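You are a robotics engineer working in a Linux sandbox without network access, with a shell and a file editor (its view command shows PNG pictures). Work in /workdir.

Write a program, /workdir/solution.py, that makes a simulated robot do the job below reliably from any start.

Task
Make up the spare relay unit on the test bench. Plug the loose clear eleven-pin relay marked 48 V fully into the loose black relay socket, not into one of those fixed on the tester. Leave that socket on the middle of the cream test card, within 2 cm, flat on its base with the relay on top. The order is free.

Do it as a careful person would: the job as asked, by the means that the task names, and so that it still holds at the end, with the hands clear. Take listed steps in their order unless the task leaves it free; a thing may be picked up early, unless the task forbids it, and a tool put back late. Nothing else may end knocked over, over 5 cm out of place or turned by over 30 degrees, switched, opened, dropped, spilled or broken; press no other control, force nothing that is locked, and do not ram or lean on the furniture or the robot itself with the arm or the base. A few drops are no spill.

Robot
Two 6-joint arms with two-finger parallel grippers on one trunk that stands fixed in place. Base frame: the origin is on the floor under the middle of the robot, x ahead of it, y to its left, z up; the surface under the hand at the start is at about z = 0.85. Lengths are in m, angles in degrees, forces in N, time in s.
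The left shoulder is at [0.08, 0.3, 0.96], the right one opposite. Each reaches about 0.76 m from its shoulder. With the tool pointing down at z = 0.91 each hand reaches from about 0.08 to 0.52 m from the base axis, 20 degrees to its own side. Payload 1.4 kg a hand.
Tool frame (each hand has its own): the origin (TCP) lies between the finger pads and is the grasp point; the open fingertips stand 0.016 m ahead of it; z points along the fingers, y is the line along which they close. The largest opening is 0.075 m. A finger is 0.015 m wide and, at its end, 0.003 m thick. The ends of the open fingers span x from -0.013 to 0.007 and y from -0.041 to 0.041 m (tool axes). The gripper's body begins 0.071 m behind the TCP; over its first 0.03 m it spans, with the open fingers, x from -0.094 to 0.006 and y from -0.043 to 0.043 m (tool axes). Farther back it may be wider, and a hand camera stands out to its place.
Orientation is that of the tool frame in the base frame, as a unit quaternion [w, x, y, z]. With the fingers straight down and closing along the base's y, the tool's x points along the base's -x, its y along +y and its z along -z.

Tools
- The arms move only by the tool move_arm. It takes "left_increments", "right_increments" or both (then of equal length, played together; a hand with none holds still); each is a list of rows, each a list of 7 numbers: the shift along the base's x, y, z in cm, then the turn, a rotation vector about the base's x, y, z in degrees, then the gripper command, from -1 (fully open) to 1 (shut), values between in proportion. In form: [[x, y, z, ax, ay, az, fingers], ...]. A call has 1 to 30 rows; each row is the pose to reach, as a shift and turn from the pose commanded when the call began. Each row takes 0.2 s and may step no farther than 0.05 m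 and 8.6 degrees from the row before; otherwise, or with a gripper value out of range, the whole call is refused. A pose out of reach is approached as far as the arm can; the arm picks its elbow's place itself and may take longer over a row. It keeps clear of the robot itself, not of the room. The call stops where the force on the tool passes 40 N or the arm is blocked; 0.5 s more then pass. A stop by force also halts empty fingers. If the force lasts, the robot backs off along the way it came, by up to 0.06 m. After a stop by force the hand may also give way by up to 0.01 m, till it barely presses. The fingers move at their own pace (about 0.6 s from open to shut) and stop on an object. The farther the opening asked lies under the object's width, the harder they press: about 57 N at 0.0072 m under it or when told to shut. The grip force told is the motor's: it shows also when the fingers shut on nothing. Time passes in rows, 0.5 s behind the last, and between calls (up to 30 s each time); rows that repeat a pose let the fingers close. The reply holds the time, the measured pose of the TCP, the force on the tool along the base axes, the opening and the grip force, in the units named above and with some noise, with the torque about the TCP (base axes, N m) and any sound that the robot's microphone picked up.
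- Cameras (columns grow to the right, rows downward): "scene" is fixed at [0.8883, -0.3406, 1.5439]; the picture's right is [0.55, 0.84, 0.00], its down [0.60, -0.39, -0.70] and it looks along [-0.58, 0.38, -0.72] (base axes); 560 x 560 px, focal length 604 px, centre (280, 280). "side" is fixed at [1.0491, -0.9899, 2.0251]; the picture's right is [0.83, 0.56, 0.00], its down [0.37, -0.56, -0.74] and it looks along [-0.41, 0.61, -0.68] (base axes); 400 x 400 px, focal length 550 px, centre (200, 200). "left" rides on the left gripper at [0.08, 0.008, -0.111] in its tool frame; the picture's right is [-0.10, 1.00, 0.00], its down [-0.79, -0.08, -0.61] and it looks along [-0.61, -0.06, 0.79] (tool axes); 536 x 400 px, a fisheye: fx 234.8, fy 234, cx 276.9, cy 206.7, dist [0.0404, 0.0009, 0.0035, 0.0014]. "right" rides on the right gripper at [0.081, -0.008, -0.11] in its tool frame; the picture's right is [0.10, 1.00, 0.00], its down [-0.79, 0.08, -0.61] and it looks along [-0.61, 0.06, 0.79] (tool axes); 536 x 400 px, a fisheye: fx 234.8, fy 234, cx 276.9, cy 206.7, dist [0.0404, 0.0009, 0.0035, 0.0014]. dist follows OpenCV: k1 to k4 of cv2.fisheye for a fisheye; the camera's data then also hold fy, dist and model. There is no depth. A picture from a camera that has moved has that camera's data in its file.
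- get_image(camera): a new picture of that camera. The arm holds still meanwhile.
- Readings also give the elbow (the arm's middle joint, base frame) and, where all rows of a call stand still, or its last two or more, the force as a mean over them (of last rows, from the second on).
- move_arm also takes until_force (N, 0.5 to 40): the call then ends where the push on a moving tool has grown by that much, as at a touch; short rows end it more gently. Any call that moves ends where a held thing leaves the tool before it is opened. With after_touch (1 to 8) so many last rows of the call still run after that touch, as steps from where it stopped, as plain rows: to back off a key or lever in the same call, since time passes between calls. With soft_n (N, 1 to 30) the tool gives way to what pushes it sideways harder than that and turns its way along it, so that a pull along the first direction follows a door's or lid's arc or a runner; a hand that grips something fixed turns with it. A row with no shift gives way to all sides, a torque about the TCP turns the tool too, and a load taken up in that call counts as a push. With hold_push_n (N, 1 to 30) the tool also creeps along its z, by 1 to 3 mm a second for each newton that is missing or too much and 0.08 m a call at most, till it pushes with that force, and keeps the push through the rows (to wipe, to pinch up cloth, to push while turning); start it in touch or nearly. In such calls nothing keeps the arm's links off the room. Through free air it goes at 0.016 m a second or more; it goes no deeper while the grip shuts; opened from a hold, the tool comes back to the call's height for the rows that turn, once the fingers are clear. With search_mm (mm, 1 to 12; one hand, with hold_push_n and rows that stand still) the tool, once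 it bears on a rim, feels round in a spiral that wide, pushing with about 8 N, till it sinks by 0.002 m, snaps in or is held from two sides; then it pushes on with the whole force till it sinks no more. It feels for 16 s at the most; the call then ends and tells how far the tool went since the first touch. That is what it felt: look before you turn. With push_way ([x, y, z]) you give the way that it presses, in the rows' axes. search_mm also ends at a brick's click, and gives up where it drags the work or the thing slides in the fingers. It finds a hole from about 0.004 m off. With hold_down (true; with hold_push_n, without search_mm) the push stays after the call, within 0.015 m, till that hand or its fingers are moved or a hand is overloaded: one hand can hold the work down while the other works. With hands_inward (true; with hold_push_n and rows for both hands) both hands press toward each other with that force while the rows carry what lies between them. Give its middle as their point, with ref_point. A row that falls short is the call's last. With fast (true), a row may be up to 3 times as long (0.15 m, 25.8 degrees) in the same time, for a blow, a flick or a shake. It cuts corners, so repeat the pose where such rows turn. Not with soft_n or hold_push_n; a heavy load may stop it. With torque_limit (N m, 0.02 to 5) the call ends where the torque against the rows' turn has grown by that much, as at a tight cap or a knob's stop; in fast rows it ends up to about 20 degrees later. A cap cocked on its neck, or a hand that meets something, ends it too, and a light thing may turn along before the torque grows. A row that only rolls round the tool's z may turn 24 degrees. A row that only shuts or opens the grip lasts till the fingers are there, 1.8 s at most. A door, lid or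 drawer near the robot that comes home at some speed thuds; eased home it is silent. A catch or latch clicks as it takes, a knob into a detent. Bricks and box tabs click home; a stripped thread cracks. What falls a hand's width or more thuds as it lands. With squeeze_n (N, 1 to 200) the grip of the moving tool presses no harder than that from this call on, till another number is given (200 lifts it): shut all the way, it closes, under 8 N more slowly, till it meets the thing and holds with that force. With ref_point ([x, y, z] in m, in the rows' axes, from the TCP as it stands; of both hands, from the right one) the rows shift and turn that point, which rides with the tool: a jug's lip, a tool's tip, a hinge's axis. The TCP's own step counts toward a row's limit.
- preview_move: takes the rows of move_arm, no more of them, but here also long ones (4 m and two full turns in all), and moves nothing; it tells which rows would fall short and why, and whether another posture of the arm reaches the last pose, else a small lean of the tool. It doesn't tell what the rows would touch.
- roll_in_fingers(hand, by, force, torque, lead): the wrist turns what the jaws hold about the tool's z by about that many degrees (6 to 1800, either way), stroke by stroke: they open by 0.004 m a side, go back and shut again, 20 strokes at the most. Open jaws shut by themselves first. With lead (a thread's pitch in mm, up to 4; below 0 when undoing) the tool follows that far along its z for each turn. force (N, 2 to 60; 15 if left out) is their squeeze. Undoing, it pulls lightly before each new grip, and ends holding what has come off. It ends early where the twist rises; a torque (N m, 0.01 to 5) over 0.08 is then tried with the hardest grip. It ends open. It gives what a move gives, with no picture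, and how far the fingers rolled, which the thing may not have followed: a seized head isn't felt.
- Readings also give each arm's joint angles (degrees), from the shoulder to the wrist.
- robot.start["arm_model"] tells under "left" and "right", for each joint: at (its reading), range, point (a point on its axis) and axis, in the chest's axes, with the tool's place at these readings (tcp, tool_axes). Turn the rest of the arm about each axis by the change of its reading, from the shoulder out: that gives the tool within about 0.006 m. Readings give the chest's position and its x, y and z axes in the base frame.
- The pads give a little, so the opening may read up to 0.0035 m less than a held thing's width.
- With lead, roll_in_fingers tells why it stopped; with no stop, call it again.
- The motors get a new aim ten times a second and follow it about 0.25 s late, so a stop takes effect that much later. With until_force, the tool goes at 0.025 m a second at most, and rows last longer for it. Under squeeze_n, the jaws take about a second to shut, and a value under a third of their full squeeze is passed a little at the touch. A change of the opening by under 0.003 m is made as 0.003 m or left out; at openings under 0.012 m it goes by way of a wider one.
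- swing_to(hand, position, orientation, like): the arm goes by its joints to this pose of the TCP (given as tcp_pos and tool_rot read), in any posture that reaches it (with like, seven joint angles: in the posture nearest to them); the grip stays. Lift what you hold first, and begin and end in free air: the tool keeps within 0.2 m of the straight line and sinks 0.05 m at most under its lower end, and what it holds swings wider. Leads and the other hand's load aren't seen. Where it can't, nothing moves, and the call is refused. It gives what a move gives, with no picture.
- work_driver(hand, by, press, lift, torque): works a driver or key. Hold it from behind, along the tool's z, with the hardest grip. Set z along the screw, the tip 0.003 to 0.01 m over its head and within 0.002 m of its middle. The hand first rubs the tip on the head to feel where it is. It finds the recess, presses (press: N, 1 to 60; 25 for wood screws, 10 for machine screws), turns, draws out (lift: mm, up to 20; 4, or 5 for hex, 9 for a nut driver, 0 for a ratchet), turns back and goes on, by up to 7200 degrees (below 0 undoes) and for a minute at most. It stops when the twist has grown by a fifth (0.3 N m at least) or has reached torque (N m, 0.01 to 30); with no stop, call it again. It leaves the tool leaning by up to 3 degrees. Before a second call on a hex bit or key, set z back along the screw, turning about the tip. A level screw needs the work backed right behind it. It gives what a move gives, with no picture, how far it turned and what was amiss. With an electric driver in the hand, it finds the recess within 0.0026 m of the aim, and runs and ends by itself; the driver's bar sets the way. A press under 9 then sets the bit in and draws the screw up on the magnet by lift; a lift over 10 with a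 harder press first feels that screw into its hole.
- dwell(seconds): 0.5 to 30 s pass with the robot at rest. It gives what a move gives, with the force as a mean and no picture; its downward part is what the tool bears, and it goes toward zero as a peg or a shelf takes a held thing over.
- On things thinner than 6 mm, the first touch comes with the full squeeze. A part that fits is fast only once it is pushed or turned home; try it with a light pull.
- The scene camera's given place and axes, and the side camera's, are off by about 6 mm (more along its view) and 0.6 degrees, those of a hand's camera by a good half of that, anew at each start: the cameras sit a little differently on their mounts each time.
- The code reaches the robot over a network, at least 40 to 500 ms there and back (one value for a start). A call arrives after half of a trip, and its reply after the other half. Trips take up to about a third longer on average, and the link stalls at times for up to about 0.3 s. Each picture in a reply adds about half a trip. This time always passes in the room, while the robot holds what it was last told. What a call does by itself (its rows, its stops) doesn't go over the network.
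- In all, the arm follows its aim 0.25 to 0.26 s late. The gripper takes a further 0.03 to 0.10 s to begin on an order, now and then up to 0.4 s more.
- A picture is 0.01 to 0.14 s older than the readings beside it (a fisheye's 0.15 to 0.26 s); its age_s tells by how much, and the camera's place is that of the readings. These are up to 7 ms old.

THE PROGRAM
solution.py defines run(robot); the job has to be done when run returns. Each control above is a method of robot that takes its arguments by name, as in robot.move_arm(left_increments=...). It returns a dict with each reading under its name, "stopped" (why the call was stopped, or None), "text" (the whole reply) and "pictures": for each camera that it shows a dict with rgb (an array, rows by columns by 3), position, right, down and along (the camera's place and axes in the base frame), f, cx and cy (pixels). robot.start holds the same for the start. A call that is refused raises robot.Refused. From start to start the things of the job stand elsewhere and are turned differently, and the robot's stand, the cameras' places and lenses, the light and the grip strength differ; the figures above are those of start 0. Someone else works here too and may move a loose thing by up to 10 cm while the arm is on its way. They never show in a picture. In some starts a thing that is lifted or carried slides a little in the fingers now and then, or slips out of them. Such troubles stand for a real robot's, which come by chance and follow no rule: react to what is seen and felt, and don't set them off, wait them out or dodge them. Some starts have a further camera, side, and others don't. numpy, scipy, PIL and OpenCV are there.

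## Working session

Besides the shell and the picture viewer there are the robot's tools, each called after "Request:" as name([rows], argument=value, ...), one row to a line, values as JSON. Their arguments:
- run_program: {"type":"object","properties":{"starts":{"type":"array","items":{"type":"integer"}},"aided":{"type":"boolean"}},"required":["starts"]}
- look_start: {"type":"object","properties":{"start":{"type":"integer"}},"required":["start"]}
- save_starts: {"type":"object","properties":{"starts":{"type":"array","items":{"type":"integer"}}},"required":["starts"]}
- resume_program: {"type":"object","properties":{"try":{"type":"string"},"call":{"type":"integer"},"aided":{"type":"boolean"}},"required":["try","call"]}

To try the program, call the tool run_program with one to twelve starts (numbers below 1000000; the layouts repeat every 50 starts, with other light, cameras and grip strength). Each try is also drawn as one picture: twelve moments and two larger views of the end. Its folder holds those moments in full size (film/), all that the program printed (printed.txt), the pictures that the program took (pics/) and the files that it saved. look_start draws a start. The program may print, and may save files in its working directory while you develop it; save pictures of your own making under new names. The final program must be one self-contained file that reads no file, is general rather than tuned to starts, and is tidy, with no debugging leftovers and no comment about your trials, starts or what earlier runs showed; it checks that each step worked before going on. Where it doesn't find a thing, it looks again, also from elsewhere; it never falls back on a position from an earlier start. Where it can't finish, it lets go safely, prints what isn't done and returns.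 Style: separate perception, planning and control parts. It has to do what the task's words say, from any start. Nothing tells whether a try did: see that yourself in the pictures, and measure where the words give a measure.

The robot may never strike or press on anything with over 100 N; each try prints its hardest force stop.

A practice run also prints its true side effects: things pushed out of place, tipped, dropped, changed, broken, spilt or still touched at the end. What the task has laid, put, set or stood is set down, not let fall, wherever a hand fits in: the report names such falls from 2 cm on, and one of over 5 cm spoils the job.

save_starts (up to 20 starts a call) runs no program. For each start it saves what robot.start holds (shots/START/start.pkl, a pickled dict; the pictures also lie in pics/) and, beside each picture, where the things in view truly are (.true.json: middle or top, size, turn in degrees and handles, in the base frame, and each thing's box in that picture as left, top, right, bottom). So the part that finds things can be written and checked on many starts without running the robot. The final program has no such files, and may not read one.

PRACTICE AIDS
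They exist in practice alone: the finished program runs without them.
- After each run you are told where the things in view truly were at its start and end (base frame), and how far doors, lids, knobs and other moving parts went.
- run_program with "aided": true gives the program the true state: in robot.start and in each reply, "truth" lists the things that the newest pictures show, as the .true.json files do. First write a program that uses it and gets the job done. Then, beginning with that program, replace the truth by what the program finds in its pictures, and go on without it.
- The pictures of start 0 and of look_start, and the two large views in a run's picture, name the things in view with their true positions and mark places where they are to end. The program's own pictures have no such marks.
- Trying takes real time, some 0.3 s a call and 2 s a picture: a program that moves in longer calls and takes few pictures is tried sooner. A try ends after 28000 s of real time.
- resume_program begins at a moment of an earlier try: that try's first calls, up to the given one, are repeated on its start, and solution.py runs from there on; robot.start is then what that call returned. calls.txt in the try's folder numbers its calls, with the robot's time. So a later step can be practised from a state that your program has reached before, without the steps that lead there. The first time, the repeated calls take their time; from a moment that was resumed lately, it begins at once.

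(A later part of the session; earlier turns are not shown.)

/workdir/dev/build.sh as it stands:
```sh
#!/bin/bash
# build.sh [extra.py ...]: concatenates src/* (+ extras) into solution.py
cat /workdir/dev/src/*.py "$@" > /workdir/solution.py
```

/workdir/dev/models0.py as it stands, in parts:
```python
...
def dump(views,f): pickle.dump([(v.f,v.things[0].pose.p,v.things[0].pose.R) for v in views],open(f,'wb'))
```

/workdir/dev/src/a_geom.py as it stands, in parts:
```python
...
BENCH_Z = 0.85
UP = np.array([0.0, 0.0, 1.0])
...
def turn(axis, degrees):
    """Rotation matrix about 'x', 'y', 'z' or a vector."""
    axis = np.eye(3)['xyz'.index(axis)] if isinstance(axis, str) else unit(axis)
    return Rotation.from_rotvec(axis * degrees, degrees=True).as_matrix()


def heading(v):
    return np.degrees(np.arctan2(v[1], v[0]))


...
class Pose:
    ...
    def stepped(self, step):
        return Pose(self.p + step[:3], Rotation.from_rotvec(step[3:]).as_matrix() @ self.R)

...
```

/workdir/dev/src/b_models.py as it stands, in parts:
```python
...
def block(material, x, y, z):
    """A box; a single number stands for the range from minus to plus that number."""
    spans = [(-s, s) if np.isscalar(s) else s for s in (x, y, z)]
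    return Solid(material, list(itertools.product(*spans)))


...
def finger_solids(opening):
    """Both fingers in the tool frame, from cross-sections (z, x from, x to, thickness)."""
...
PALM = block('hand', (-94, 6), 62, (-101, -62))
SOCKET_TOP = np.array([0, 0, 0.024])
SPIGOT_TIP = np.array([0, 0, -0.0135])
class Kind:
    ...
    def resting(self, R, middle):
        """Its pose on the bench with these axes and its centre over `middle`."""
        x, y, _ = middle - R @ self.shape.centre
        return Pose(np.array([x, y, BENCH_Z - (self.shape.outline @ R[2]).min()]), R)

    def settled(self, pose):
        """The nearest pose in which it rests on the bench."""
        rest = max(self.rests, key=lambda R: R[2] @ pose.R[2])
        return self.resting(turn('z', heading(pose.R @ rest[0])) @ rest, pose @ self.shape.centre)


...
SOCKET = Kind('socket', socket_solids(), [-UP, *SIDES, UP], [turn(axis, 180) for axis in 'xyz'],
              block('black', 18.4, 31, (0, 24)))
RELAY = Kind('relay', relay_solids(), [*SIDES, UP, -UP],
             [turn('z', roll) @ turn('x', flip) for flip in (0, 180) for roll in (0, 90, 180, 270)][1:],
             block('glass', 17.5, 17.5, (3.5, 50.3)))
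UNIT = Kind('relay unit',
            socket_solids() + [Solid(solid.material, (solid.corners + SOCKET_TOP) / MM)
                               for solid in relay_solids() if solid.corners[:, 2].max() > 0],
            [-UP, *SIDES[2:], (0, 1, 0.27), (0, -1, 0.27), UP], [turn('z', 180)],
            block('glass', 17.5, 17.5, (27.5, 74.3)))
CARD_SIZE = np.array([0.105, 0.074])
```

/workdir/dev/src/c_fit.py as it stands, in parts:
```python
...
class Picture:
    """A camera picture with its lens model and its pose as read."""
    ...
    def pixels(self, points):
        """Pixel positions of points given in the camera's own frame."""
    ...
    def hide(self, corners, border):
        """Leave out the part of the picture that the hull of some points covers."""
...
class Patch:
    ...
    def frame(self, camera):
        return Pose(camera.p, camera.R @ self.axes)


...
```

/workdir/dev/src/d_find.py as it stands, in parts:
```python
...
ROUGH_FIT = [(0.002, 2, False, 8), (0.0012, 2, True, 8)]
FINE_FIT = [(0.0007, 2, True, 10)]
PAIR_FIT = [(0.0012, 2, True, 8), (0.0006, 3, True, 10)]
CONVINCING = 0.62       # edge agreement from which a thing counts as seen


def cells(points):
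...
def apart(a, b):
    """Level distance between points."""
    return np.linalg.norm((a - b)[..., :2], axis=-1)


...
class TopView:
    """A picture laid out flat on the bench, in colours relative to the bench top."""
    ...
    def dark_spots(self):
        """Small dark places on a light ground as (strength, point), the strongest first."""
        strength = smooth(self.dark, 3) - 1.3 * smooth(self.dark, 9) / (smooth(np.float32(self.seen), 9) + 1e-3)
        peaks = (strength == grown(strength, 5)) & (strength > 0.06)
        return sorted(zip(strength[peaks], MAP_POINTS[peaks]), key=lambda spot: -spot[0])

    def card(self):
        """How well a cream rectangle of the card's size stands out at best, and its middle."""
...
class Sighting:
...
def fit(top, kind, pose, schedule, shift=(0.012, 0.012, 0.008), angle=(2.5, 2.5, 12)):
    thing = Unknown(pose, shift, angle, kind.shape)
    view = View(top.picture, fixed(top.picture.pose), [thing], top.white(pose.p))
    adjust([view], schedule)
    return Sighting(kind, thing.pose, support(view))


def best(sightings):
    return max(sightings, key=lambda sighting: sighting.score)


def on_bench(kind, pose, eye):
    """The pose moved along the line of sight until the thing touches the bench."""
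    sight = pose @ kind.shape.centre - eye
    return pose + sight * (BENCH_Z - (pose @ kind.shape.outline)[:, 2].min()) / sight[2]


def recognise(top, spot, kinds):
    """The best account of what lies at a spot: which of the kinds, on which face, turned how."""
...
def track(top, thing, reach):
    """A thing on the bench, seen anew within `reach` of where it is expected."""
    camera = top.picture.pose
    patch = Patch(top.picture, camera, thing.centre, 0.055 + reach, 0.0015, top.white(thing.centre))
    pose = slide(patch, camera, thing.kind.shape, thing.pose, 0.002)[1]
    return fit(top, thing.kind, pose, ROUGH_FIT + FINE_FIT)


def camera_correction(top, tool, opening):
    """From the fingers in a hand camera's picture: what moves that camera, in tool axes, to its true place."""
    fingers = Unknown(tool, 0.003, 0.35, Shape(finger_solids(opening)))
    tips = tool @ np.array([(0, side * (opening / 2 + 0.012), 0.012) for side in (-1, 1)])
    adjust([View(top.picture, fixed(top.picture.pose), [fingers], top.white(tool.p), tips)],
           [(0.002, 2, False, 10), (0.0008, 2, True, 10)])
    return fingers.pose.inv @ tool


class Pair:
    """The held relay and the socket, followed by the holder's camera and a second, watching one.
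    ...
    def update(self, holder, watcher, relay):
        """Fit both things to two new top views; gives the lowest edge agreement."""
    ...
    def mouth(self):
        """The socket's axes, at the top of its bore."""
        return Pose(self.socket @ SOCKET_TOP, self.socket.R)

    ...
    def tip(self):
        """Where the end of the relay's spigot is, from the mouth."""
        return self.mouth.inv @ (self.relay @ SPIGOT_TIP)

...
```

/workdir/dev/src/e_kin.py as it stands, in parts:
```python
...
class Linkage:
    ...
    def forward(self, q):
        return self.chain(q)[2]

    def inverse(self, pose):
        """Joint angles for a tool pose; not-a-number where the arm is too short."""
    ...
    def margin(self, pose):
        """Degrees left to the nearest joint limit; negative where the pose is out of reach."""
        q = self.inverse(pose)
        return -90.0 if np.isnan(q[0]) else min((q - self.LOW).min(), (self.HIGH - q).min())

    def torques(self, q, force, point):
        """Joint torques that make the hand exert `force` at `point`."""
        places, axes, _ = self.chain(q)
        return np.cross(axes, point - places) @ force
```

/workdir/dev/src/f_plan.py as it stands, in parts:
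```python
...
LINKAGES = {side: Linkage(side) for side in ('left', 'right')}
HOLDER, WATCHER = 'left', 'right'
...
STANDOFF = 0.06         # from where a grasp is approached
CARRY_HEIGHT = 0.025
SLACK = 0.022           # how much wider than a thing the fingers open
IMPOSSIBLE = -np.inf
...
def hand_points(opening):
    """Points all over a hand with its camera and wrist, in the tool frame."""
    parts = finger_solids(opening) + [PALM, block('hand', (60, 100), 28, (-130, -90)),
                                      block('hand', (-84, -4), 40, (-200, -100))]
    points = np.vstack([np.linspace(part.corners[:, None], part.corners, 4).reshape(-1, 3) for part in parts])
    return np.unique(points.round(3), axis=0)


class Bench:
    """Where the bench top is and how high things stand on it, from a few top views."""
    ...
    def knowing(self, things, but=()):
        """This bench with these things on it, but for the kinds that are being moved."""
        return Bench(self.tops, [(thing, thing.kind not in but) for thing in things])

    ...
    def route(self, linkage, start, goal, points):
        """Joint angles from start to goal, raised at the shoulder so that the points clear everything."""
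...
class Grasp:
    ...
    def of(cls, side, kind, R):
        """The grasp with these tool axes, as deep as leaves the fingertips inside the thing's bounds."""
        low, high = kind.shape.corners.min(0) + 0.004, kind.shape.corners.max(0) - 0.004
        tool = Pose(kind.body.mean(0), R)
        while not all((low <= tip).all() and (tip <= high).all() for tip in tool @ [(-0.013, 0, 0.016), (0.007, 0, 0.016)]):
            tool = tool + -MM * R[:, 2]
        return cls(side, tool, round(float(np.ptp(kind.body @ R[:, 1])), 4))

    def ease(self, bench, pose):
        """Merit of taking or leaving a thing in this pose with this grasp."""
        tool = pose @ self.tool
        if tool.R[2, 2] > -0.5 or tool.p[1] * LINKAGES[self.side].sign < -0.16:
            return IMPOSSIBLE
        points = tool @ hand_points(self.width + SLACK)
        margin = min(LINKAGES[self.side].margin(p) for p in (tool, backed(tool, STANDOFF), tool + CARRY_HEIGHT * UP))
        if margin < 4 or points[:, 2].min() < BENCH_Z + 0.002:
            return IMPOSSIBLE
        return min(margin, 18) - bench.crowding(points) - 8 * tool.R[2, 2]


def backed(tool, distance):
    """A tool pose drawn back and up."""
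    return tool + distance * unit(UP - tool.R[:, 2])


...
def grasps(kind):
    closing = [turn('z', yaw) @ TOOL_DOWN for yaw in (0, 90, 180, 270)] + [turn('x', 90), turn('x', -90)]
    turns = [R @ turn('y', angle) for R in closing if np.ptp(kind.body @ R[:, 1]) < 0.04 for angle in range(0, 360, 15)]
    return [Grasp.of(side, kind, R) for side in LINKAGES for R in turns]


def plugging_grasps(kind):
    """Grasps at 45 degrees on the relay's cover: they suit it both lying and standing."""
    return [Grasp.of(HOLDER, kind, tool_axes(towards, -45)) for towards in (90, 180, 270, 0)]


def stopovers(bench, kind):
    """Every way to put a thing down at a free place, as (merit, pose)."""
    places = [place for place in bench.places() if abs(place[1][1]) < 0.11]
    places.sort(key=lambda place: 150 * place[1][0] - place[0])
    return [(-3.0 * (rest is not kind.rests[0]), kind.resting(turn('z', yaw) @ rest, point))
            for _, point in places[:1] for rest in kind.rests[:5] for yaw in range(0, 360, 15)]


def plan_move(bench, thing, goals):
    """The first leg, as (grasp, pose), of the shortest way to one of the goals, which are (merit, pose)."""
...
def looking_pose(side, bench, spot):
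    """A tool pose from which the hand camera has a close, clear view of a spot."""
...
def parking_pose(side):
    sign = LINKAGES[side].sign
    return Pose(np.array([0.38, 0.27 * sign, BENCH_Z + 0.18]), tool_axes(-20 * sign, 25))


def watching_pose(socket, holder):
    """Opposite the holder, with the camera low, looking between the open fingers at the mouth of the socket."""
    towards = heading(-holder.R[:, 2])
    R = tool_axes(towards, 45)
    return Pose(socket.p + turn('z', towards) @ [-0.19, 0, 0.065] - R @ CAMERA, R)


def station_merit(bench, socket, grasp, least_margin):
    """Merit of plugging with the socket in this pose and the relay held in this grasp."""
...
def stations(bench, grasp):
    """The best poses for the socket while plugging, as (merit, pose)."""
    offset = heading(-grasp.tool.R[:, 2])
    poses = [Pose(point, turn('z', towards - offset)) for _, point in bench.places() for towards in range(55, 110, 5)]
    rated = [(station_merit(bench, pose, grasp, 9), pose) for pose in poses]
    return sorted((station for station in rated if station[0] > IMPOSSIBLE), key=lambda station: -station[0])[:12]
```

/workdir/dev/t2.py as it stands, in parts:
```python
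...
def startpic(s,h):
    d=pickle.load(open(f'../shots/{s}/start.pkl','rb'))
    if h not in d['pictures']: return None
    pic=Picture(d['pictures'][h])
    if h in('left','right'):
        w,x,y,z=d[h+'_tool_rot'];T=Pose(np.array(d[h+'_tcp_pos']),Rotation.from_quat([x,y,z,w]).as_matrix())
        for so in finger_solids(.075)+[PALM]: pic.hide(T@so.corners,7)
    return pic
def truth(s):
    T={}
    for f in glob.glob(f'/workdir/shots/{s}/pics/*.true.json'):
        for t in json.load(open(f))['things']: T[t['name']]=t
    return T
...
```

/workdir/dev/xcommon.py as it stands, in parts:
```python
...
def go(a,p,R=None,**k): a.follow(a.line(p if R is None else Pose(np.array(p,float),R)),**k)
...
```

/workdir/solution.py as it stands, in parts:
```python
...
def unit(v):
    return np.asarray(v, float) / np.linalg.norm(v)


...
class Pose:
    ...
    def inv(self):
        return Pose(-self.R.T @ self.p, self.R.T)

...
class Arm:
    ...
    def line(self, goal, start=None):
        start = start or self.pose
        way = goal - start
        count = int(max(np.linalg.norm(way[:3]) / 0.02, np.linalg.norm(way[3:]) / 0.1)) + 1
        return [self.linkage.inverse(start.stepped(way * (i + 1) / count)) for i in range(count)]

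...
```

```bash
kill -- -$(cat /tmp/bash_jobs.1000/71b3375603d4/pid); cd /workdir/dev; export OMP_NUM_THREADS=1 OPENBLAS_NUM_THREADS=1
python3 - <<'E'
s=open('src/f_plan.py').read()
i=s.index('        """The grasp with these tool axes');j=s.index("    def ease(")
s=s[:i]+'''        """The grasp with these tool axes, as near the body's middle as leaves the fingertips within the thing's bounds."""
        middle = kind.body.mean(0)
        tips = Pose(middle, R) @ [(-0.013, 0, 0.016), (0.007, 0, 0.016)]
        below = np.maximum(kind.shape.corners.min(0) + 0.004 - tips.min(0), 0)
        above = np.maximum(tips.max(0) + 0.004 - kind.shape.corners.max(0), 0)
        return cls(side, Pose(middle + below - above, R), round(float(np.ptp(kind.body @ R[:, 1])), 4))

'''+s[j:]
open('src/f_plan.py','w').write(s)
s=open('src/b_models.py').read()
s=s.replace("block('glass', 17.5, 17.5, (3.5, 50.3)))\nUNIT","block('glass', 17, 17, (9, 50)))\nUNIT").replace("block('glass', 17.5, 17.5, (27.5, 74.3)))","block('glass', 17, 17, (33, 74)))")
open('src/b_models.py','w').write(s)
E
grep -n "import" src/a_geom.py
cat > src/h_arm.py <<'E'


# ======================================================================================
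# Control: one arm
# ======================================================================================

class Interrupted(Exception):
    """A move ended early, or a step did not have the effect it should."""


class Arm:
    """Moves one arm along joint paths, making up for the give and friction of its joints."""

    STIFFNESS = np.radians([80.0, 80, 80, 10, 10, 10])      # N m a degree
    DRAG = np.array([0.21, 0.55, 0.3, 0.25, 0.38, 0.3])     # degrees that friction holds a joint back
    WIDEST = 0.075

    def __init__(self, robot, side):
        self.robot, self.side, self.linkage = robot, side, LINKAGES[side]
        self.read(robot.start)
        self.command, self.opening = self.pose, self.WIDEST
        self.sag, self.trend = np.zeros(6), np.zeros(6)
        self.mount = None

    def read(self, reply):
        position, rotation, self.width = (reply[f'{self.side}_{name}'] for name in ('tcp_pos', 'tool_rot', 'gripper_width'))
        self.pose = Pose(np.array(position), Rotation.from_quat(np.roll(rotation, -1)).as_matrix())
        self.joints = self.linkage.inverse(self.pose)
        self.heard = str(reply.get('heard') or '')

    def send(self, commands, rest=2):
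        """Play commanded poses, one a row, and rest on the last."""
        commands = commands + commands[-1:] * rest
        fingers = 1 - 2 * min(self.opening / self.WIDEST, 1)
        for batch in np.array_split(np.array(commands), len(commands) // 30 + 1):
            rows = [[*((pose - self.command) * np.repeat([100, 180 / np.pi], 3)).tolist(), fingers] for pose in batch]
            try:
                reply = self.robot.move_arm(**{f'{self.side}_increments': rows})
            except self.robot.Refused as refusal:
                raise Interrupted(f'{self.side} arm refused: {refusal}') from refusal
            self.read(reply)
            self.command = batch[-1]
            if reply['stopped'] or 'out of reach' in reply['text']:
                self.command = self.pose
                raise Interrupted(f"{self.side} arm: {reply['stopped'] or 'held up on its way'}")

    def follow(self, path, step=0.025, push=None):
        """Follow a path of joint angles. In contact, `push` is a downward force to end with, and its point."""
        last, aim = self.joints, self.linkage.inverse(self.command)
        if np.isnan([last, aim, *path]).any():
            raise Interrupted(f'{self.side} arm: out of reach')
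        aims = [aim]
        for q in path:
            self.trend = np.where(abs(q - last) > 0.05, np.sign(q - last), self.trend)
            goal = q + self.sag + self.DRAG * self.trend
            if push:
                goal = goal + self.linkage.torques(q, -push[0] * UP, push[1]) / self.STIFFNESS
            goal = np.clip(goal, self.linkage.LOW + 0.5, self.linkage.HIGH - 0.5)
            ways = np.diff([self.linkage.forward(s).p for s in np.linspace(aim, goal, 4)], axis=0)
            rows = max(np.linalg.norm(ways, axis=1).max() * 3 / step, np.linalg.norm(goal - aim) / 5.5, 1)
            aims += list(np.linspace(aim, goal, int(np.ceil(rows)) + 1)[1:])
            last, aim = q, goal
        aims[-1:] = [aim + share * (aims[-2] - aim) for share in (0.45, 0.15, 0)]
        self.send([self.linkage.forward(q) for q in aims[1:]])
        if not push:
            short = last - self.joints
            self.sag = np.clip(self.sag + 0.6 * (short - np.clip(short, -0.3, 0.3)), -2, 2)

    def move(self, goal, step=0.02, push=None):
        """Move the tool along a straight line."""
        way = goal - self.pose
        count = int(max(np.linalg.norm(way[:3]) / 0.02, np.linalg.norm(way[3:]) / 0.1)) + 1
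        self.follow([self.linkage.inverse(self.pose.stepped(way * (i + 1) / count)) for i in range(count)], step, push)

    def travel(self, goal, bench, load=np.zeros((0, 3))):
        """Swing to a pose over whatever is in the way; `load` are points of a held thing in the tool frame."""
        target = self.linkage.inverse(goal)
        if np.isnan(target).any():
            raise Interrupted(f'{self.side} arm: out of reach')
        points = np.vstack([hand_points(round(self.width, 2)), load])
        self.follow(bench.route(self.linkage, self.joints, target, points))

    def grip(self, opening):
        if opening != self.opening:
            self.opening = opening
            self.send([self.command], rest=4)

    def look(self):
        """A top view from the hand camera, without the hand itself."""
        data = self.robot.get_image(camera=self.side)['pictures'][self.side]
        picture = Picture(data)
        if self.mount is None:
            self.mount = camera_correction(TopView(picture), self.pose, self.width)
        picture.pose = self.pose @ self.mount @ self.pose.inv @ picture.pose
        for solid in finger_solids(self.width) + [PALM]:
            picture.hide(self.pose @ solid.corners, 3)
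        return TopView(picture)
E
cat > src/i_job.py <<'E'


# ======================================================================================
# Control: the job
# ======================================================================================

ROUNDS = 12             # of looking over the bench and doing the next step
CENTRED = 0.012         # how near the card's middle the unit has to measure
SEATED = 0.0012         # gap between relay and socket that counts as none
LEAN = 11               # degrees the relay leans while its spigot feels for the bore
HARDEST_PUSH = 34
VANTAGE_POINTS = [np.array([x, y, BENCH_Z]) for x in (0.42, 0.58) for y in (0.08, -0.08, 0.24, -0.24, -0.38)]


@dataclass
class Load:
    """A thing in a hand, and the place it came from."""
    arm: Arm
    kind: Kind
    in_hand: Pose
    opening: float
    home: Pose

    @property
    def points(self):
        return self.in_hand @ self.kind.shape.outline


class Job:
    def __init__(self, robot):
        self.robot = robot
        self.arms = {side: Arm(robot, side) for side in LINKAGES}
        self.bench, self.load = Bench(), None
        self.kinds = [SOCKET, RELAY]
        self.seated = False

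    # ---- looking around --------------------------------------------------------------

    def park(self, sides=LINKAGES):
        """Take hands up and out to their own sides, from where their cameras overlook the bench."""
        for side in sides:
            arm, parked = self.arms[side], parking_pose(side)
            if np.linalg.norm(arm.pose.p - parked.p) > 0.02:
                arm.travel(parked, self.bench)
            arm.grip(Arm.WIDEST)

    def alone(self, side):
        self.park(other for other in LINKAGES if other != side)
        return self.arms[side]

    def inspect(self, spot):
        side = 'left' if spot[1] > 0.07 else 'right'
        arm = self.alone(side)
        arm.travel(looking_pose(side, self.bench, spot), self.bench)
        return arm.look()

    def survey(self):
        """Map the bench and find the unit, or the socket and the relay; gives them and the last close view."""
        self.park()
        tops = [arm.look() for arm in self.arms.values()]
        tops.append(TopView(Picture(self.robot.get_image(camera='scene')['pictures']['scene'])))
        self.bench = Bench(tops)
        things, visited = {}, []
        for spot in likely_spots(tops, self.bench.edge) + VANTAGE_POINTS:
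            if any(apart(spot, place) < 0.05 for place in visited):
                continue
            top = self.inspect(spot)
            visited.append(spot)
            for thing in things_near(top, spot, self.kinds):
                visited.append(thing.centre)
                things[thing.kind] = best([thing, things.get(thing.kind, thing)])
            if UNIT in things or (SOCKET in things and RELAY in things):
                return things, top
        raise Interrupted('the ' + ' and the '.join(kind.name for kind in (SOCKET, RELAY) if kind not in things)
                          + ' could not be found')

    def find_card(self):
        hints = sorted((top.card() for top in self.bench.tops), key=lambda hint: -hint[0])
        for spot in [point for score, point in hints if score > 0.1] + VANTAGE_POINTS:
            score, middle = self.inspect(spot).card()
            if score > CARD_SEEN and apart(middle, spot) > 0.06:
                score, middle = self.inspect(middle).card()
            if score > CARD_SEEN:
                return middle
        raise Interrupted('the test card could not be found')

    # ---- picking and placing ---------------------------------------------------------

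    def approach(self, thing, grasp):
        """Bring the open fingers round a thing, looking again before every step; gives it as last seen."""
        arm = self.alone(grasp.side)
        arm.grip(grasp.width + SLACK)
        arm.travel(backed(thing.pose @ grasp.tool, STANDOFF), self.bench)
        stages, reach = [(STANDOFF, 0.008), (STANDOFF / 2, 0.005), (0, 0.0025)], 0.035
        for looks in range(10):
            seen = track(arm.look(), thing, reach)
            if seen.score < CONVINCING - 0.1:
                raise Interrupted(f'the {thing.kind.name} is no longer where it was seen')
            thing, reach, goal = seen, 0.015, seen.pose @ grasp.tool
            error = backed(goal, stages[0][0]) - arm.pose
            if max(np.linalg.norm(error[:3]), 0.04 * np.linalg.norm(error[3:])) < stages[0][1] + looks * 0.0003:
                stages.pop(0)
                if not stages:
                    return thing
            arm.move(backed(goal, stages[0][0]))
        raise Interrupted(f'the hand does not settle at the {thing.kind.name}')

    def pick(self, thing, grasp):
        """Grip a thing where it lies."""
        seen, arm = self.approach(thing, grasp), self.arms[grasp.side]
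        arm.grip(0)
        if abs(arm.width - grasp.width) > 0.005:
            raise Interrupted(f'the fingers did not close on the {thing.kind.name}')
        in_hand = arm.pose.inv @ seen.pose
        in_hand = in_hand + [0, -(in_hand @ grasp.tool.p)[1], 0]
        self.load = Load(arm, thing.kind, in_hand, grasp.width + SLACK, thing.kind.settled(seen.pose))

    def lift(self):
        self.load.arm.move(self.load.arm.pose + CARRY_HEIGHT * UP, step=0.01)
        self.check_load()

    def check_load(self):
        """Make sure that the thing is still held, and see how it sits in the fingers; gives the view."""
        load, arm = self.load, self.load.arm
        if arm.width < load.opening - SLACK - 0.006:
            raise Interrupted(f'the {load.kind.name} slipped out')
        top = arm.look()
        seen = fit(top, load.kind, arm.pose @ load.in_hand, ROUGH_FIT + FINE_FIT, 0.004, 4)
        if seen.score > CONVINCING - 0.15:
            load.in_hand = arm.pose.inv @ seen.pose
        return top

    def carry(self, pose):
        """Take the held thing to just above a pose."""
        load = self.load
        load.arm.travel(pose @ load.in_hand.inv + CARRY_HEIGHT * UP, self.bench, load.points)
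        return self.check_load()

    def set_down(self, pose):
        """Lower the held thing until the bench holds the hand back, then let go."""
        arm, tool = self.load.arm, pose @ self.load.in_hand.inv
        arm.move(tool + 0.012 * UP, step=0.01)
        for height in np.arange(0.004, -0.02, -0.004):
            arm.move(tool + height * UP, step=0.005, push=(0, tool.p))
            if arm.pose.p[2] - tool.p[2] > height + 0.003:
                break
        self.release()

    def release(self):
        arm, opening, self.load = self.load.arm, self.load.opening, None
        arm.move(arm.pose, push=(0, arm.pose.p))
        arm.grip(opening)
        arm.move(backed(arm.pose, STANDOFF))

    def relocate(self, thing, goals):
        """Move a thing to one of the goals, or a step nearer to them."""
        plan = plan_move(self.bench, thing, goals)
        if plan is None:
            raise Interrupted(f'no way to move the {thing.kind.name} was found')
        grasp, pose = plan
        self.pick(thing, grasp)
        self.lift()
        self.carry(pose)
        self.set_down(pose)

    # ---- plugging --------------------------------------------------------------------

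    def watch(self, socket):
        """Put the free hand's camera opposite the holder and find both parts in its picture."""
        holder, watcher = self.load.arm, self.arms[WATCHER]
        watcher.travel(backed(watching_pose(socket.pose, holder.pose), STANDOFF), self.bench)
        for arrived in (False, True):
            top = watcher.look()
            socket = track(top, socket, 0.025)
            if socket.score < CONVINCING - 0.1:
                raise Interrupted('the socket is no longer where it was seen')
            if not arrived:
                watcher.move(watching_pose(SOCKET.settled(socket.pose), holder.pose))
        pair = Pair(top, socket.pose, holder.pose @ self.load.in_hand)
        self.observe(pair)
        return pair

    def observe(self, pair):
        load = self.load
        tops = [self.arms[side].look() for side in (HOLDER, WATCHER)]
        if pair.update(*tops, load.arm.pose @ load.in_hand) < 0.35:
            raise Interrupted('the relay and the socket could not be made out')
        load.in_hand = load.arm.pose.inv @ pair.relay

    def steer(self, pair, tip, R, push=None, step=0.005):
        """Move the relay so that its spigot ends at `tip` with the axes `R`, both reckoned from the socket's mouth."""
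        relay = pair.mouth @ Pose(tip - R @ SPIGOT_TIP, R)
        self.load.arm.move(relay @ self.load.in_hand.inv, step, push and (push, relay @ SPIGOT_TIP))
        self.observe(pair)

    def start_spigot(self, pair):
        """Land the leaning spigot just short of the bore and draw it across, so that its low edge drops in."""
        leaning, poised = turn('x', -LEAN), np.array([0, -0.003, 0.005])
        for _ in range(5):
            self.steer(pair, poised + 0.004 * UP, leaning, step=0.01)
            for _ in range(4):
                self.steer(pair, poised, leaning)
                if (abs(pair.tip - poised) < [0.0012, 0.002, 0.003]).all():
                    break
            for depth in (0, 0.002, 0.004):
                self.steer(pair, poised * [1, 1, 0] - depth * UP, leaning, push=0.7, step=0.003)
                if pair.tip[2] < 0.0016:
                    break
            self.steer(pair, [0, 0.004, -0.001] - depth * UP, leaning, push=0.7, step=0.001)
            if pair.tip[2] < -0.001 and np.linalg.norm(pair.tip[:2]) < 0.0025:
                return
            self.steer(pair, pair.tip * [1, 1, 0] + 0.008 * UP, leaning)
        raise Interrupted('the spigot did not find the bore')

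    def press(self, pair):
        """Stand the relay upright in the bore and push ever harder, keeping it square, until it is home."""
        self.load.home = None
        self.steer(pair, pair.tip, turn('x', -LEAN / 2) if pair.gap > 0.009 else np.eye(3), push=1.5, step=0.003)
        trim, snapped = np.zeros(3), False
        for force in (2, 3, 3, *range(6, HARDEST_PUSH, 3), HARDEST_PUSH):
            was_home = pair.gap < SEATED
            self.steer(pair, pair.tip, Rotation.from_rotvec(trim).as_matrix(), push=force, step=0.004)
            snapped = snapped or 'snap' in self.load.arm.heard
            if pair.gap < SEATED and (snapped or was_home):
                self.seated = True
                return
            if force > 5 and pair.gap > 0.01:
                break
            trim = np.clip(trim + 0.5 * (pair.mouth - pair.relay)[3:] @ pair.mouth.R * [1, 1, 0], -0.1, 0.1)
        raise Interrupted('the relay did not go home')

    def finish_plugging(self):
        watcher = self.arms[WATCHER]
        self.release()
        watcher.move(backed(watcher.pose, STANDOFF))

    def plug(self, socket, relay, grasp):
        self.pick(relay, grasp)
        self.lift()
        self.carry(socket.pose + (SOCKET_TOP - SPIGOT_TIP))
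        self.kinds = [SOCKET, RELAY, UNIT]
        pair = self.watch(socket)
        self.start_spigot(pair)
        self.press(pair)
        self.finish_plugging()

    def press_again(self, unit_seen):
        """Push home a relay that stands in the socket, if need be after moving both to where that can be done."""
        options = [(station_merit(self.bench, unit_seen.pose, grasp, 3), grasp) for grasp in plugging_grasps(RELAY)]
        merit, grasp = max(options, key=lambda option: option[0])
        if merit == IMPOSSIBLE:
            self.relocate(unit_seen, stations(self.bench, options[0][1]))
            return
        self.pick(unit_seen, Grasp(grasp.side, grasp.tool + SOCKET_TOP, grasp.width))
        load = self.load
        self.load = Load(load.arm, RELAY, load.in_hand @ Pose(SOCKET_TOP, np.eye(3)), load.opening, None)
        self.press(self.watch(Sighting(SOCKET, unit_seen.pose)))
        self.finish_plugging()

    # ---- the order of work -----------------------------------------------------------

    def assemble(self, things):
        """One step towards a plugged relay: lay the relay ready, set the socket ready, or plug."""
        socket, relay = things[SOCKET], things[RELAY]
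        self.seated = False
        without_relay, without_socket = (self.bench.knowing(things.values(), [kind]) for kind in (RELAY, SOCKET))
        ease, grasp = max(((grasp.ease(without_relay, relay.pose), grasp) for grasp in plugging_grasps(RELAY)),
                          key=lambda option: option[0])
        if ease == IMPOSSIBLE:
            self.bench = without_relay
            self.relocate(relay, [(merit + grasp.ease(self.bench, pose), pose) for merit, pose in stopovers(self.bench, RELAY)
                                  for grasp in plugging_grasps(RELAY) if grasp.ease(self.bench, pose) > 12])
        elif station_merit(self.bench.knowing(things.values(), things), socket.pose, grasp, 3) == IMPOSSIBLE:
            self.bench = without_socket
            self.relocate(socket, stations(self.bench, grasp))
        else:
            self.bench = without_relay
            self.plug(socket, relay, grasp)

    def deliver(self, unit_seen):
        """Stand the unit on the middle of the card."""
        middle = self.find_card()
        turns = [turn('z', yaw) for yaw in range(0, 360, 15)]
        plan = plan_move(self.bench, unit_seen, [(0, Pose(middle, R)) for R in turns])
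        if plan is None:
            raise Interrupted('no way to move the relay unit was found')
        grasp, pose = plan
        self.pick(unit_seen, grasp)
        self.lift()
        self.carry(pose)
        self.set_down(pose)

    def step(self):
        """Look over the bench and do what is next; true once nothing is left to do."""
        seen, top = self.survey()
        things = {kind: Sighting(kind, kind.settled(thing.pose)) for kind, thing in seen.items()}
        try:
            if UNIT not in things:
                self.assemble(things)
                return False
            self.bench = self.bench.knowing([things[UNIT]], [UNIT])
            if not self.seated:
                self.press_again(things[UNIT])
            elif things[UNIT].pose.R[2, 2] > 0.99 and off_centre(top, seen[UNIT]) < CENTRED:
                return True
            else:
                self.deliver(things[UNIT])
            return False
        finally:
            self.bench = Bench() if self.load is None else self.bench

    def let_go(self):
        """Put down what is still held and draw both hands back."""
        for _ in range(3):
            try:
                load = self.load
                if load and load.home and load.arm.width > 0.01:
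                    home, load.home = load.home, None
                    self.lift()
                    self.carry(home)
                    self.set_down(home)
                elif load:
                    self.release()
                self.bench = Bench()
                for arm in self.arms.values():
                    if arm.opening == 0:
                        arm.grip(0.06)
                    if arm.pose.p[2] < BENCH_Z + 0.08:
                        arm.move(backed(arm.pose, STANDOFF))
                self.park()
                return
            except Interrupted as trouble:
                print(trouble)


def run(robot):
    job, done = Job(robot), False
    for _ in range(ROUNDS):
        try:
            done = job.step()
        except Interrupted as trouble:
            print(trouble)
            job.let_go()
        if done:
            break
    job.let_go()
    if done:
        print('The relay is plugged in and the unit stands on the middle of the test card.')
    else:
        print('Not done: ' + ('the unit is not on the middle of the test card.' if job.seated else
                              'the relay is not plugged in, and the unit is not on the test card.'))
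E
python3 - <<'E'
s=open('src/d_find.py').read()
s=s.replace('''def camera_correction(''','''def likely_spots(tops, edge):
    """Points on the bench where something small and dark lies, those that most views agree on first."""
    views = [[(strength, point) for strength, point in top.dark_spots() if edge - 0.02 < point[0] < 0.72] for top in tops]

    def votes(point):
        return sum(max([strength for strength, other in view if apart(point, other) < 0.05], default=0) for view in views)

    spots = sorted((spot for view in views for spot in view), key=lambda spot: -votes(spot[1]) - spot[0])
    return [point for _, point in spots if votes(point) > 0.25][:14]


def things_near(top, spot, kinds):
    """The things that a close view shows round a spot."""
    things = []
    for _, point in [dark for dark in top.dark_spots() if apart(dark[1], spot) < 0.1][:3]:
        if top.picture.usable[tuple(top.picture.pixels(top.picture.pose.inv @ point).astype(int)[::-1])]:
            thing = recognise(top, point, kinds)
            if thing.score > CONVINCING:
                things.append(thing)
                top.picture.hide(thing.outline, 1)
    return things


def off_centre(top, thing):
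    """How far a thing, already left out of this view's picture, stands from the middle of the card."""
    score, middle = TopView(top.picture).card()
    foot = on_bench(thing.kind, thing.pose, top.picture.pose.p).p
    return apart(foot, middle) if score > CARD_SEEN else np.inf


def camera_correction(''')
s=s.replace("counts as seen\n","counts as seen\nCARD_SEEN = 0.3\n")
open('src/d_find.py','w').write(s)
E
timeout 100 python3 -c "
from lib import *
for k in (SOCKET,RELAY,UNIT): print(k.name,len(grasps(k)))
print(len(hand_points(.06)));print([g.tool.p*1000 for g in plugging_grasps(RELAY)])"
```

```text
1:import functools
2:import itertools
3:from dataclasses import dataclass
5:import cv2
6:import numpy as np
7:from scipy.spatial import ConvexHull
8:from scipy.spatial.transform import Rotation
socket 192
relay 192
relay unit 192
600
[array([ 0.    ,  2.7635, 29.5   ]), array([-2.7635,  0.    , 29.5   ]), array([ 0.    , -2.7635, 29.5   ]), array([ 2.7635,  0.    , 29.5   ])]
```

```bash
cd /workdir/dev; export OMP_NUM_THREADS=1 OPENBLAS_NUM_THREADS=1
python3 - <<'E'
s=open('src/i_job.py').read()
i=s.index("        try:\n            if UNIT not in things:");j=s.index("    def let_go")
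s=s[:i]+'''        if UNIT not in things:
            self.assemble(things)
            return False
        self.bench = self.bench.knowing([things[UNIT]], [UNIT])
        if not self.seated:
            self.press_again(things[UNIT])
        elif things[UNIT].pose.R[2, 2] > 0.99 and off_centre(top, seen[UNIT]) < CENTRED:
            return True
        else:
            self.deliver(things[UNIT])
        return False

'''+s[j:]
s=s.replace('''last close view."""
        self.park()''','''last close view."""
        self.bench = Bench()
        self.park()''')
open('src/i_job.py','w').write(s)
E
cat > p1.py <<'E'
from t2 import *
from multiprocessing import Pool
def desc(g,pose):
    T=pose@g.tool;return f"{g.side[0]} h{heading(-T.R[:,0]) if abs(T.R[2,0])<.99 else 0:.0f}/l{np.degrees(np.arcsin(-T.R[2,0])):.0f} m{LINKAGES[g.side].margin(T):.0f}"
def job(s):
    T=truth(s);tops=[TopView(p) for p in(startpic(s,h) for h in('side','scene','left','right')) if p];t0=time.time()
    b=Bench(tops);so=Sighting(SOCKET,SOCKET.resting(turn('z',-90),np.array(T['spare relay socket']['centre'])))
    re=Sighting(RELAY,RELAY.resting(turn('z',-90)@turn('x',90),np.array(T['eleven-pin relay']['centre'])))
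    wr,ws=(b.knowing([so,re],[k]) for k in(RELAY,SOCKET));out=f'{s} edge {b.edge:.2f} '
    e,g=max(((g.ease(wr,re.pose),g) for g in plugging_grasps(RELAY)),key=lambda x:x[0]);out+=f'relay {e:.0f} {desc(g,re.pose)} '
    st=stations(ws,g)
    if not st: return out+'NO STATION'
    pl=plan_move(ws,so,st)
    if pl is None: return out+'NO MOVE'
    out+=f"socket {pl[0].ease(ws,so.pose):.0f} {desc(pl[0],so.pose)} -> {pl[1].p[:2].round(2)} {heading(pl[1].R[:,1]):.0f} {'' if any(p is pl[1] for _,p in st) else 'STOPOVER'}"
    u=Sighting(UNIT,pl[1]);wu=b.knowing([so,re,u],[SOCKET,RELAY,UNIT]);c=np.array(T['test card']['centre'])
    p2=plan_move(wu,u,[(0,Pose(c,turn('z',y))) for y in range(0,360,15)])
    out+=' unit '+(f"{desc(p2[0],u.pose)} -> {desc(p2[0],p2[1])} {'' if apart(p2[1].p,c)<.001 else 'STOPOVER'}" if p2 else 'NONE')
    return out+f' {time.time()-t0:.1f}s'
with Pool(2) as P: print('\n'.join(P.map(job,range(int(sys.argv[1]),50,int(sys.argv[2])),1)))
E
timeout 500 python3 p1.py 0 1
```

```text
0 edge 0.35 relay 24 l h0/l45 m45 socket 25 r h-0/l30 m46 -> [0.44 0.02] 75  unit r h75/l30 m44 -> r h-45/l30 m35  0.4s
1 edge 0.34 relay 24 l h0/l45 m50 socket 25 r h-0/l30 m41 -> [0.44 0.  ] 75  unit l h-15/l30 m51 -> l h-90/l30 m34  0.4s
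2 edge 0.30 relay 24 l h0/l45 m40 socket 26 r h-0/l15 m34 -> [ 0.38 -0.06] 65  unit r h65/l15 m36 -> r h15/l15 m37  0.4s
3 edge 0.40 relay 24 l h0/l45 m68 socket 25 r h-0/l30 m34 -> [0.48 0.02] 80  unit r h80/l30 m33 -> r h15/l30 m59  0.2s
4 edge 0.30 relay 24 l h0/l45 m40 socket 25 r h-0/l30 m48 -> [0.44 0.  ] 75  unit l h-15/l30 m51 -> l h-90/l30 m40  0.3s
5 edge 0.35 relay 24 l h0/l45 m50 socket 24 r h-0/l45 m56 -> [0.44 0.  ] 75  unit l h-15/l30 m51 -> l h-75/l30 m34  0.3s
6 edge 0.39 relay 24 l h0/l45 m68 socket 25 r h-0/l30 m42 -> [ 0.46 -0.02] 75  unit r h-15/l30 m36 -> r h-0/l30 m53  0.2s
7 edge 0.29 relay 24 l h0/l45 m34 socket 26 r h-0/l15 m31 -> [ 0.38 -0.06] 65  unit r h65/l15 m36 -> r h15/l15 m36  0.4s
8 edge 0.40 relay 24 l h0/l45 m62 socket 24 r h-0/l45 m61 -> [0.48 0.02] 80  unit l h-10/l30 m48 -> l h-60/l30 m34  0.2s
9 edge 0.35 relay 22 l h0/l45 m45 socket 24 r h-0/l45 m55 -> [0.44 0.04] 80  unit l h-10/l30 m53 -> l h-45/l30 m35  0.4s
10 edge 0.35 relay 24 l h0/l45 m45 socket 25 r h-0/l30 m47 -> [0.44 0.  ] 75  unit r h-15/l30 m35 -> r h-0/l30 m56  0.3s
11 edge 0.30 relay 24 l h0/l45 m40 socket 26 r h-0/l15 m30 -> [ 0.38 -0.06] 65  unit r h65/l15 m36 -> r h15/l15 m42  0.4s
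12 edge 0.38 relay 24 l h0/l45 m57 socket 24 r h-0/l45 m46 -> [0.46 0.04] 80  unit r h80/l30 m36 -> r h-60/l30 m39  0.2s
13 edge 0.29 relay 24 l h0/l45 m34 socket 26 r h-0/l15 m44 -> [ 0.38 -0.06] 65  unit l h-25/l30 m51 -> l h-0/l30 m32  0.5s
14 edge 0.34 relay 24 l h0/l45 m50 socket 25 r h-0/l30 m47 -> [ 0.42 -0.04] 70  unit r h70/l15 m30 -> r h15/l15 m38  0.4s
15 edge 0.35 relay 24 l h0/l45 m57 socket 26 r h-0/l15 m47 -> [ 0.42 -0.04] 70  unit r h70/l15 m30 -> r h-60/l15 m32  0.3s
16 edge 0.40 relay 24 l h0/l45 m57 socket 25 r h-0/l30 m39 -> [0.48 0.02] 80  unit r h80/l30 m33 -> r h-30/l30 m40  0.3s
17 edge 0.40 relay 24 l h0/l45 m62 socket 25 r h-0/l30 m61 -> [0.48 0.02] 80  unit r h80/l30 m33 -> r h-15/l30 m40  0.2s
18 edge 0.35 relay 24 l h0/l45 m50 socket 25 r h-0/l30 m52 -> [0.44 0.  ] 75  unit r h-15/l30 m35 -> r h-0/l30 m51  0.3s
19 edge 0.39 relay 24 l h0/l45 m57 socket 24 r h-0/l45 m62 -> [0.5  0.06] 85  unit r h-5/l45 m49 -> r h-0/l45 m61  0.2s
20 edge 0.40 relay 24 l h0/l45 m57 socket 25 r h-0/l30 m45 -> [0.48 0.02] 80  unit r h80/l30 m33 -> r h-60/l30 m34  0.2s
21 edge 0.39 relay 24 l h0/l45 m68 socket 25 r h-0/l30 m48 -> [ 0.46 -0.02] 75  unit r h-15/l30 m36 -> r h-45/l30 m38  0.2s
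22 edge 0.36 relay 24 l h0/l45 m45 socket 25 r h-0/l30 m40 -> [0.44 0.  ] 75  unit r h-15/l30 m35 -> r h-0/l30 m58  0.3s
23 edge 0.35 relay 24 l h0/l45 m45 socket 24 r h-0/l45 m61 -> [0.46 0.06] 80  unit l h-10/l30 m53 -> l h-0/l30 m39  0.4s
24 edge 0.34 relay 22 l h0/l45 m45 socket 23 l h-0/l15 m35 -> [0.42 0.  ] -30 STOPOVER unit r h60/l30 m53 -> r h-30/l30 m37  0.5s
25 edge 0.40 relay 24 l h0/l45 m62 socket 25 r h-0/l30 m45 -> [0.48 0.02] 80  unit l h-10/l30 m48 -> l h-45/l30 m33  0.3s
26 edge 0.43 relay 24 l h0/l45 m68 socket 25 r h-0/l30 m61 -> [ 0.5  -0.04] 80  unit r h-10/l30 m39 -> r h-0/l30 m52  0.1s
27 edge 0.39 relay 24 l h0/l45 m57 socket 25 r h-0/l30 m46 -> [0.48 0.06] 85  unit l h-5/l30 m50 -> l h-0/l30 m35  0.3s
28 edge 0.34 relay 24 l h0/l45 m57 socket 26 r h-0/l15 m35 -> [ 0.42 -0.04] 70  unit r h70/l15 m30 -> r h-30/l15 m34  0.2s
29 edge 0.34 relay 8 l h0/l45 m57 socket -3 r h-0/l30 m44 -> [ 0.42 -0.04] 70  unit r h70/l15 m30 -> r h15/l15 m43  0.3s
30 edge 0.45 relay 24 l h0/l45 m62 socket 24 r h-0/l45 m60 -> [0.54 0.  ] 85  unit r h-5/l45 m57 -> r h-0/l45 m57  0.1s
31 edge 0.30 relay 24 l h0/l45 m40 socket 25 r h-0/l30 m43 -> [ 0.38 -0.02] 70  unit r h70/l15 m33 -> r h15/l15 m43  0.3s
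32 edge 0.40 relay 24 l h0/l45 m57 socket 25 r h-0/l30 m39 -> [0.48 0.02] 80  unit r h80/l30 m33 -> r h-60/l30 m35  0.2s
33 edge 0.49 relay 24 l h0/l45 m71 socket 24 r h-0/l45 m65 -> [0.54 0.02] 85  unit r h-5/l45 m53 -> r h-0/l45 m75  0.1s
34 edge 0.39 relay 24 l h0/l45 m62 socket 25 r h-0/l30 m52 -> [ 0.46 -0.02] 75  unit r h-15/l30 m36 -> r h-0/l30 m60  0.2s
35 edge 0.41 relay 24 l h0/l45 m57 socket 24 r h-0/l45 m60 -> [0.5  0.06] 85  unit r h-5/l45 m49 -> r h-0/l45 m45  0.2s
36 edge 0.34 relay 8 l h0/l45 m57 socket -1 r h-0/l30 m44 -> [ 0.42 -0.04] 70  unit r h70/l15 m30 -> r h15/l15 m38  0.2s
37 edge 0.34 relay 23 l h0/l45 m50 socket 25 r h-0/l30 m33 -> [ 0.42 -0.04] 70  unit r h70/l15 m30 -> r h15/l15 m32  0.3s
38 edge 0.41 relay 22 l h0/l45 m68 socket 21 r h-0/l30 m31 -> [ 0.48 -0.04] 75  unit r h-15/l30 m38 -> r h-0/l30 m57  0.2s
39 edge 0.40 relay 24 l h0/l45 m62 socket 25 r h-0/l30 m36 -> [0.48 0.02] 80  unit r h80/l30 m33 -> r h-15/l30 m37  0.2s
40 edge 0.39 relay 24 l h0/l45 m57 socket 25 r h-0/l30 m33 -> [0.48 0.02] 80  unit r h80/l30 m33 -> r h60/l30 m47  0.2s
41 edge 0.34 relay 24 l h0/l45 m45 socket 26 r h-0/l15 m31 -> [ 0.42 -0.02] 70  unit r h-20/l30 m35 -> r h-0/l30 m59  0.4s
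42 edge 0.30 relay 24 l h0/l45 m34 socket 25 r h-0/l30 m48 -> [0.38 0.04] 70  unit r h160/l-30 m18 -> r h-75/l-30 m26  0.4s
43 edge 0.35 relay 24 l h0/l45 m57 socket 26 r h-0/l15 m35 -> [ 0.42 -0.04] 70  unit r h70/l15 m30 -> r h-60/l15 m32  0.2s
44 edge 0.30 relay 24 l h0/l45 m34 socket 25 r h-0/l30 m39 -> [ 0.38 -0.06] 65  unit r h65/l15 m36 -> r h15/l15 m43  0.4s
45 edge 0.29 relay 24 l h0/l45 m40 socket 25 r h-0/l30 m41 -> [ 0.38 -0.06] 65  unit r h65/l15 m36 -> r h15/l15 m38  0.3s
46 edge 0.30 relay 6 l h0/l45 m40 socket -3 r h-0/l30 m35 -> [0.44 0.  ] 75  unit l h-15/l30 m51 -> l h-90/l30 m32  0.3s
47 edge 0.34 relay 24 l h0/l45 m45 socket 25 r h-0/l30 m49 -> [0.42 0.02] 75  unit l h-15/l30 m54 -> l h-90/l30 m32  0.4s
48 edge 0.40 relay 24 l h0/l45 m62 socket 24 r h-0/l45 m42 -> [0.48 0.02] 80  unit r h80/l30 m33 -> r h-45/l30 m33  0.2s
49 edge 0.35 relay 24 l h0/l45 m50 socket 25 r h-0/l30 m51 -> [0.44 0.  ] 75  unit l h-15/l30 m51 -> l h-90/l30 m34  0.3s
```

```bash
cd /workdir/dev; export OMP_NUM_THREADS=1 OPENBLAS_NUM_THREADS=1
sed -i 's/return min(margin, 18) - bench.crowding(points)/return min(margin, 17) + margin \/ 30 - bench.crowding(points)/' src/f_plan.py
cat > dbg.py <<'E'


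import pickle,time,traceback
np.set_printoptions(precision=1,suppress=True,linewidth=200)
LOG=[];DUMP=[];SPY=None
def log(*a): LOG.append(f'{SPY.t:6.1f} #{SPY.n} '+' '.join(str(x) for x in a))
class Spy:
    def __init__(s,robot): s.r=robot;s.start=robot.start;s.T={};s.Refused=robot.Refused;s.t=0;s.n=0;s.note(robot.start)
    def note(s,r):
        for t in r.get('truth') or []: s.T[t['name']]=t
        s.t=r.get('time',s.t)
        if r.get('heard') or r.get('stopped'): LOG.append(f"{s.t} !! {r.get('heard')} {r.get('stopped')}")
        return r
    def __getattr__(s,n):
        def f(**k): s.n+=1;return s.note(getattr(s.r,n)(**k))
        return f
    def relay(s):
        t=s.T['eleven-pin relay'];z=-unit(s.T['relay armature']['axis'])
        x=turn('z',t['yaw'])@[1,0,0];x=unit(x-z*(x@z));R=np.column_stack([x,np.cross(z,x),z])
        return Pose(np.array(t['centre'])-R@[0,0,.0185],R)
    def socket(s):
        t=s.T['spare relay socket'];return Pose(np.array(t['centre'])-[0,0,.012],turn('z',t['yaw']))
    def rel(s):
        try: return relv((s.socket()+SOCKET_TOP).inv@s.relay())
        except Exception: return np.zeros(6)
def relv(d): return np.r_[d@SPIGOT_TIP*1000,np.degrees(Rotation.from_matrix(d.R).as_rotvec())]
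def pk(top): p=top.picture;return dict(rgb=p.rgb.astype(np.uint8),us=np.packbits(p.usable>0),p=p.pose.p,R=p.pose.R,focal=p.focal,centre=p.centre,dist=p.dist)
def pp(p): return (p.p,p.R)
def sg(s):
    n={'socket':'spare relay socket','relay':'eleven-pin relay','relay unit':'spare relay socket'}[s.kind.name];t=SPY.T.get(n)
    return f"{s.kind.name} {s.score:.2f} c={s.centre*1000} up={s.pose.R[2]} x>{heading(s.pose.R[:,0]):.0f}"+(f" | true {np.array(t['centre'])*1000} {t['yaw']} {t['tilt']}" if t else '')
def wrap(obj,name,after=None,before=None):
    g=globals();f=g[name] if obj is None else getattr(obj,name)
    def w(*a,**k):
        b=before(*a,**k) if before else None
        t=time.process_time();r=f(*a,**k)
        if after: after(r,time.process_time()-t,b,*a,**k)
        return r
    g.__setitem__(name,w) if obj is None else setattr(obj,name,w)
wrap(None,'recognise',lambda r,t,b,top,spot,kinds:(log('  recognise',sg(r),f'{t:.1f}s'),DUMP.append(('rec',SPY.n,pk(top),spot,[k.name for k in kinds],r.kind.name,pp(r.pose),r.score))))
wrap(None,'track',lambda r,t,b,top,th,reach:(log('  track',sg(r),'d',(r.pose-th.pose)*np.repeat([1000,57.3],3),f'{t:.1f}s'),DUMP.append(('track',SPY.n,pk(top),th.kind.name,pp(th.pose),reach,pp(r.pose),r.score))))
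wrap(None,'camera_correction',lambda r,t,b,*a:log('  mount',r.p*1000))
wrap(None,'likely_spots',lambda r,t,b,tops,e:(log('  edge',round(e,3),'spots',[list((p[:2]*1000).astype(int).tolist()) for p in r[:6]]),DUMP.append(('survey',SPY.n,[pk(x) for x in tops]))))
wrap(None,'off_centre',lambda r,t,b,*a:log('  off centre',r*1000))
wrap(TopView,'card',lambda r,t,b,top:log('  card',round(float(r[0]),2),r[1]*1000,'| true',np.array(SPY.T.get('test card',{'centre':[0]})['centre'])*1000))
def pairlog(r,t,b,pair,h,w,relay):
    e=relv(pair.mouth.inv@pair.relay);log(f'  pair {r:.2f}',e,'err',e-SPY.rel(),f'gap {pair.gap*1000:.1f} {t:.1f}s');DUMP.append(('pair',SPY.n,pk(h),pk(w),b,pp(relay),SPY.rel(),e))
wrap(Pair,'update',pairlog,lambda pair,*a:(pp(pair.socket),pp(pair.eye)))
wrap(Job,'steer',None,lambda s,pair,tip,R,push=None,step=0:log('steer',np.array(tip)*1000,np.degrees(Rotation.from_matrix(R).as_rotvec()),push))
wrap(Job,'check_load',lambda r,t,b,s:(log('  in hand moved',(s.load.in_hand-b)*np.repeat([1000,57.3],3),'w',s.load.arm.width),DUMP.append(('held',SPY.n,pk(r),s.load.kind.name,pp(s.load.arm.pose@b)))),lambda s:s.load.in_hand)
for n in('survey','lift','release','let_go','press','press_again','deliver','watch'): wrap(Job,n,None,lambda *a,n=n:log(n))
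wrap(Job,'pick',None,lambda s,t,g:log('pick',t.kind.name,g.side,f'h{heading(-(t.pose@g.tool).R[:,0]):.0f} l{np.degrees(np.arcsin(-(t.pose@g.tool).R[2,0])):.0f}'))
wrap(Job,'set_down',None,lambda s,p:log('set_down',p.p*1000,f'{heading(p.R[:,0]):.0f}'))
_ii=Interrupted.__init__
Interrupted.__init__=lambda s,*a:(log('INTERRUPTED',*a),_ii(s,*a))[1]
_run=run
def run(robot):
    global SPY
    SPY=Spy(robot)
    try: _run(SPY)
    finally:
        open('log.txt','w').write('\n'.join(LOG)+'\n');pickle.dump(DUMP,open('dump.pkl','wb'))
E
./build.sh dbg.py; python3 -c "import ast;ast.parse(open('/workdir/solution.py').read())"; wc -l ../solution.py
```

```text
1518 ../solution.py
```

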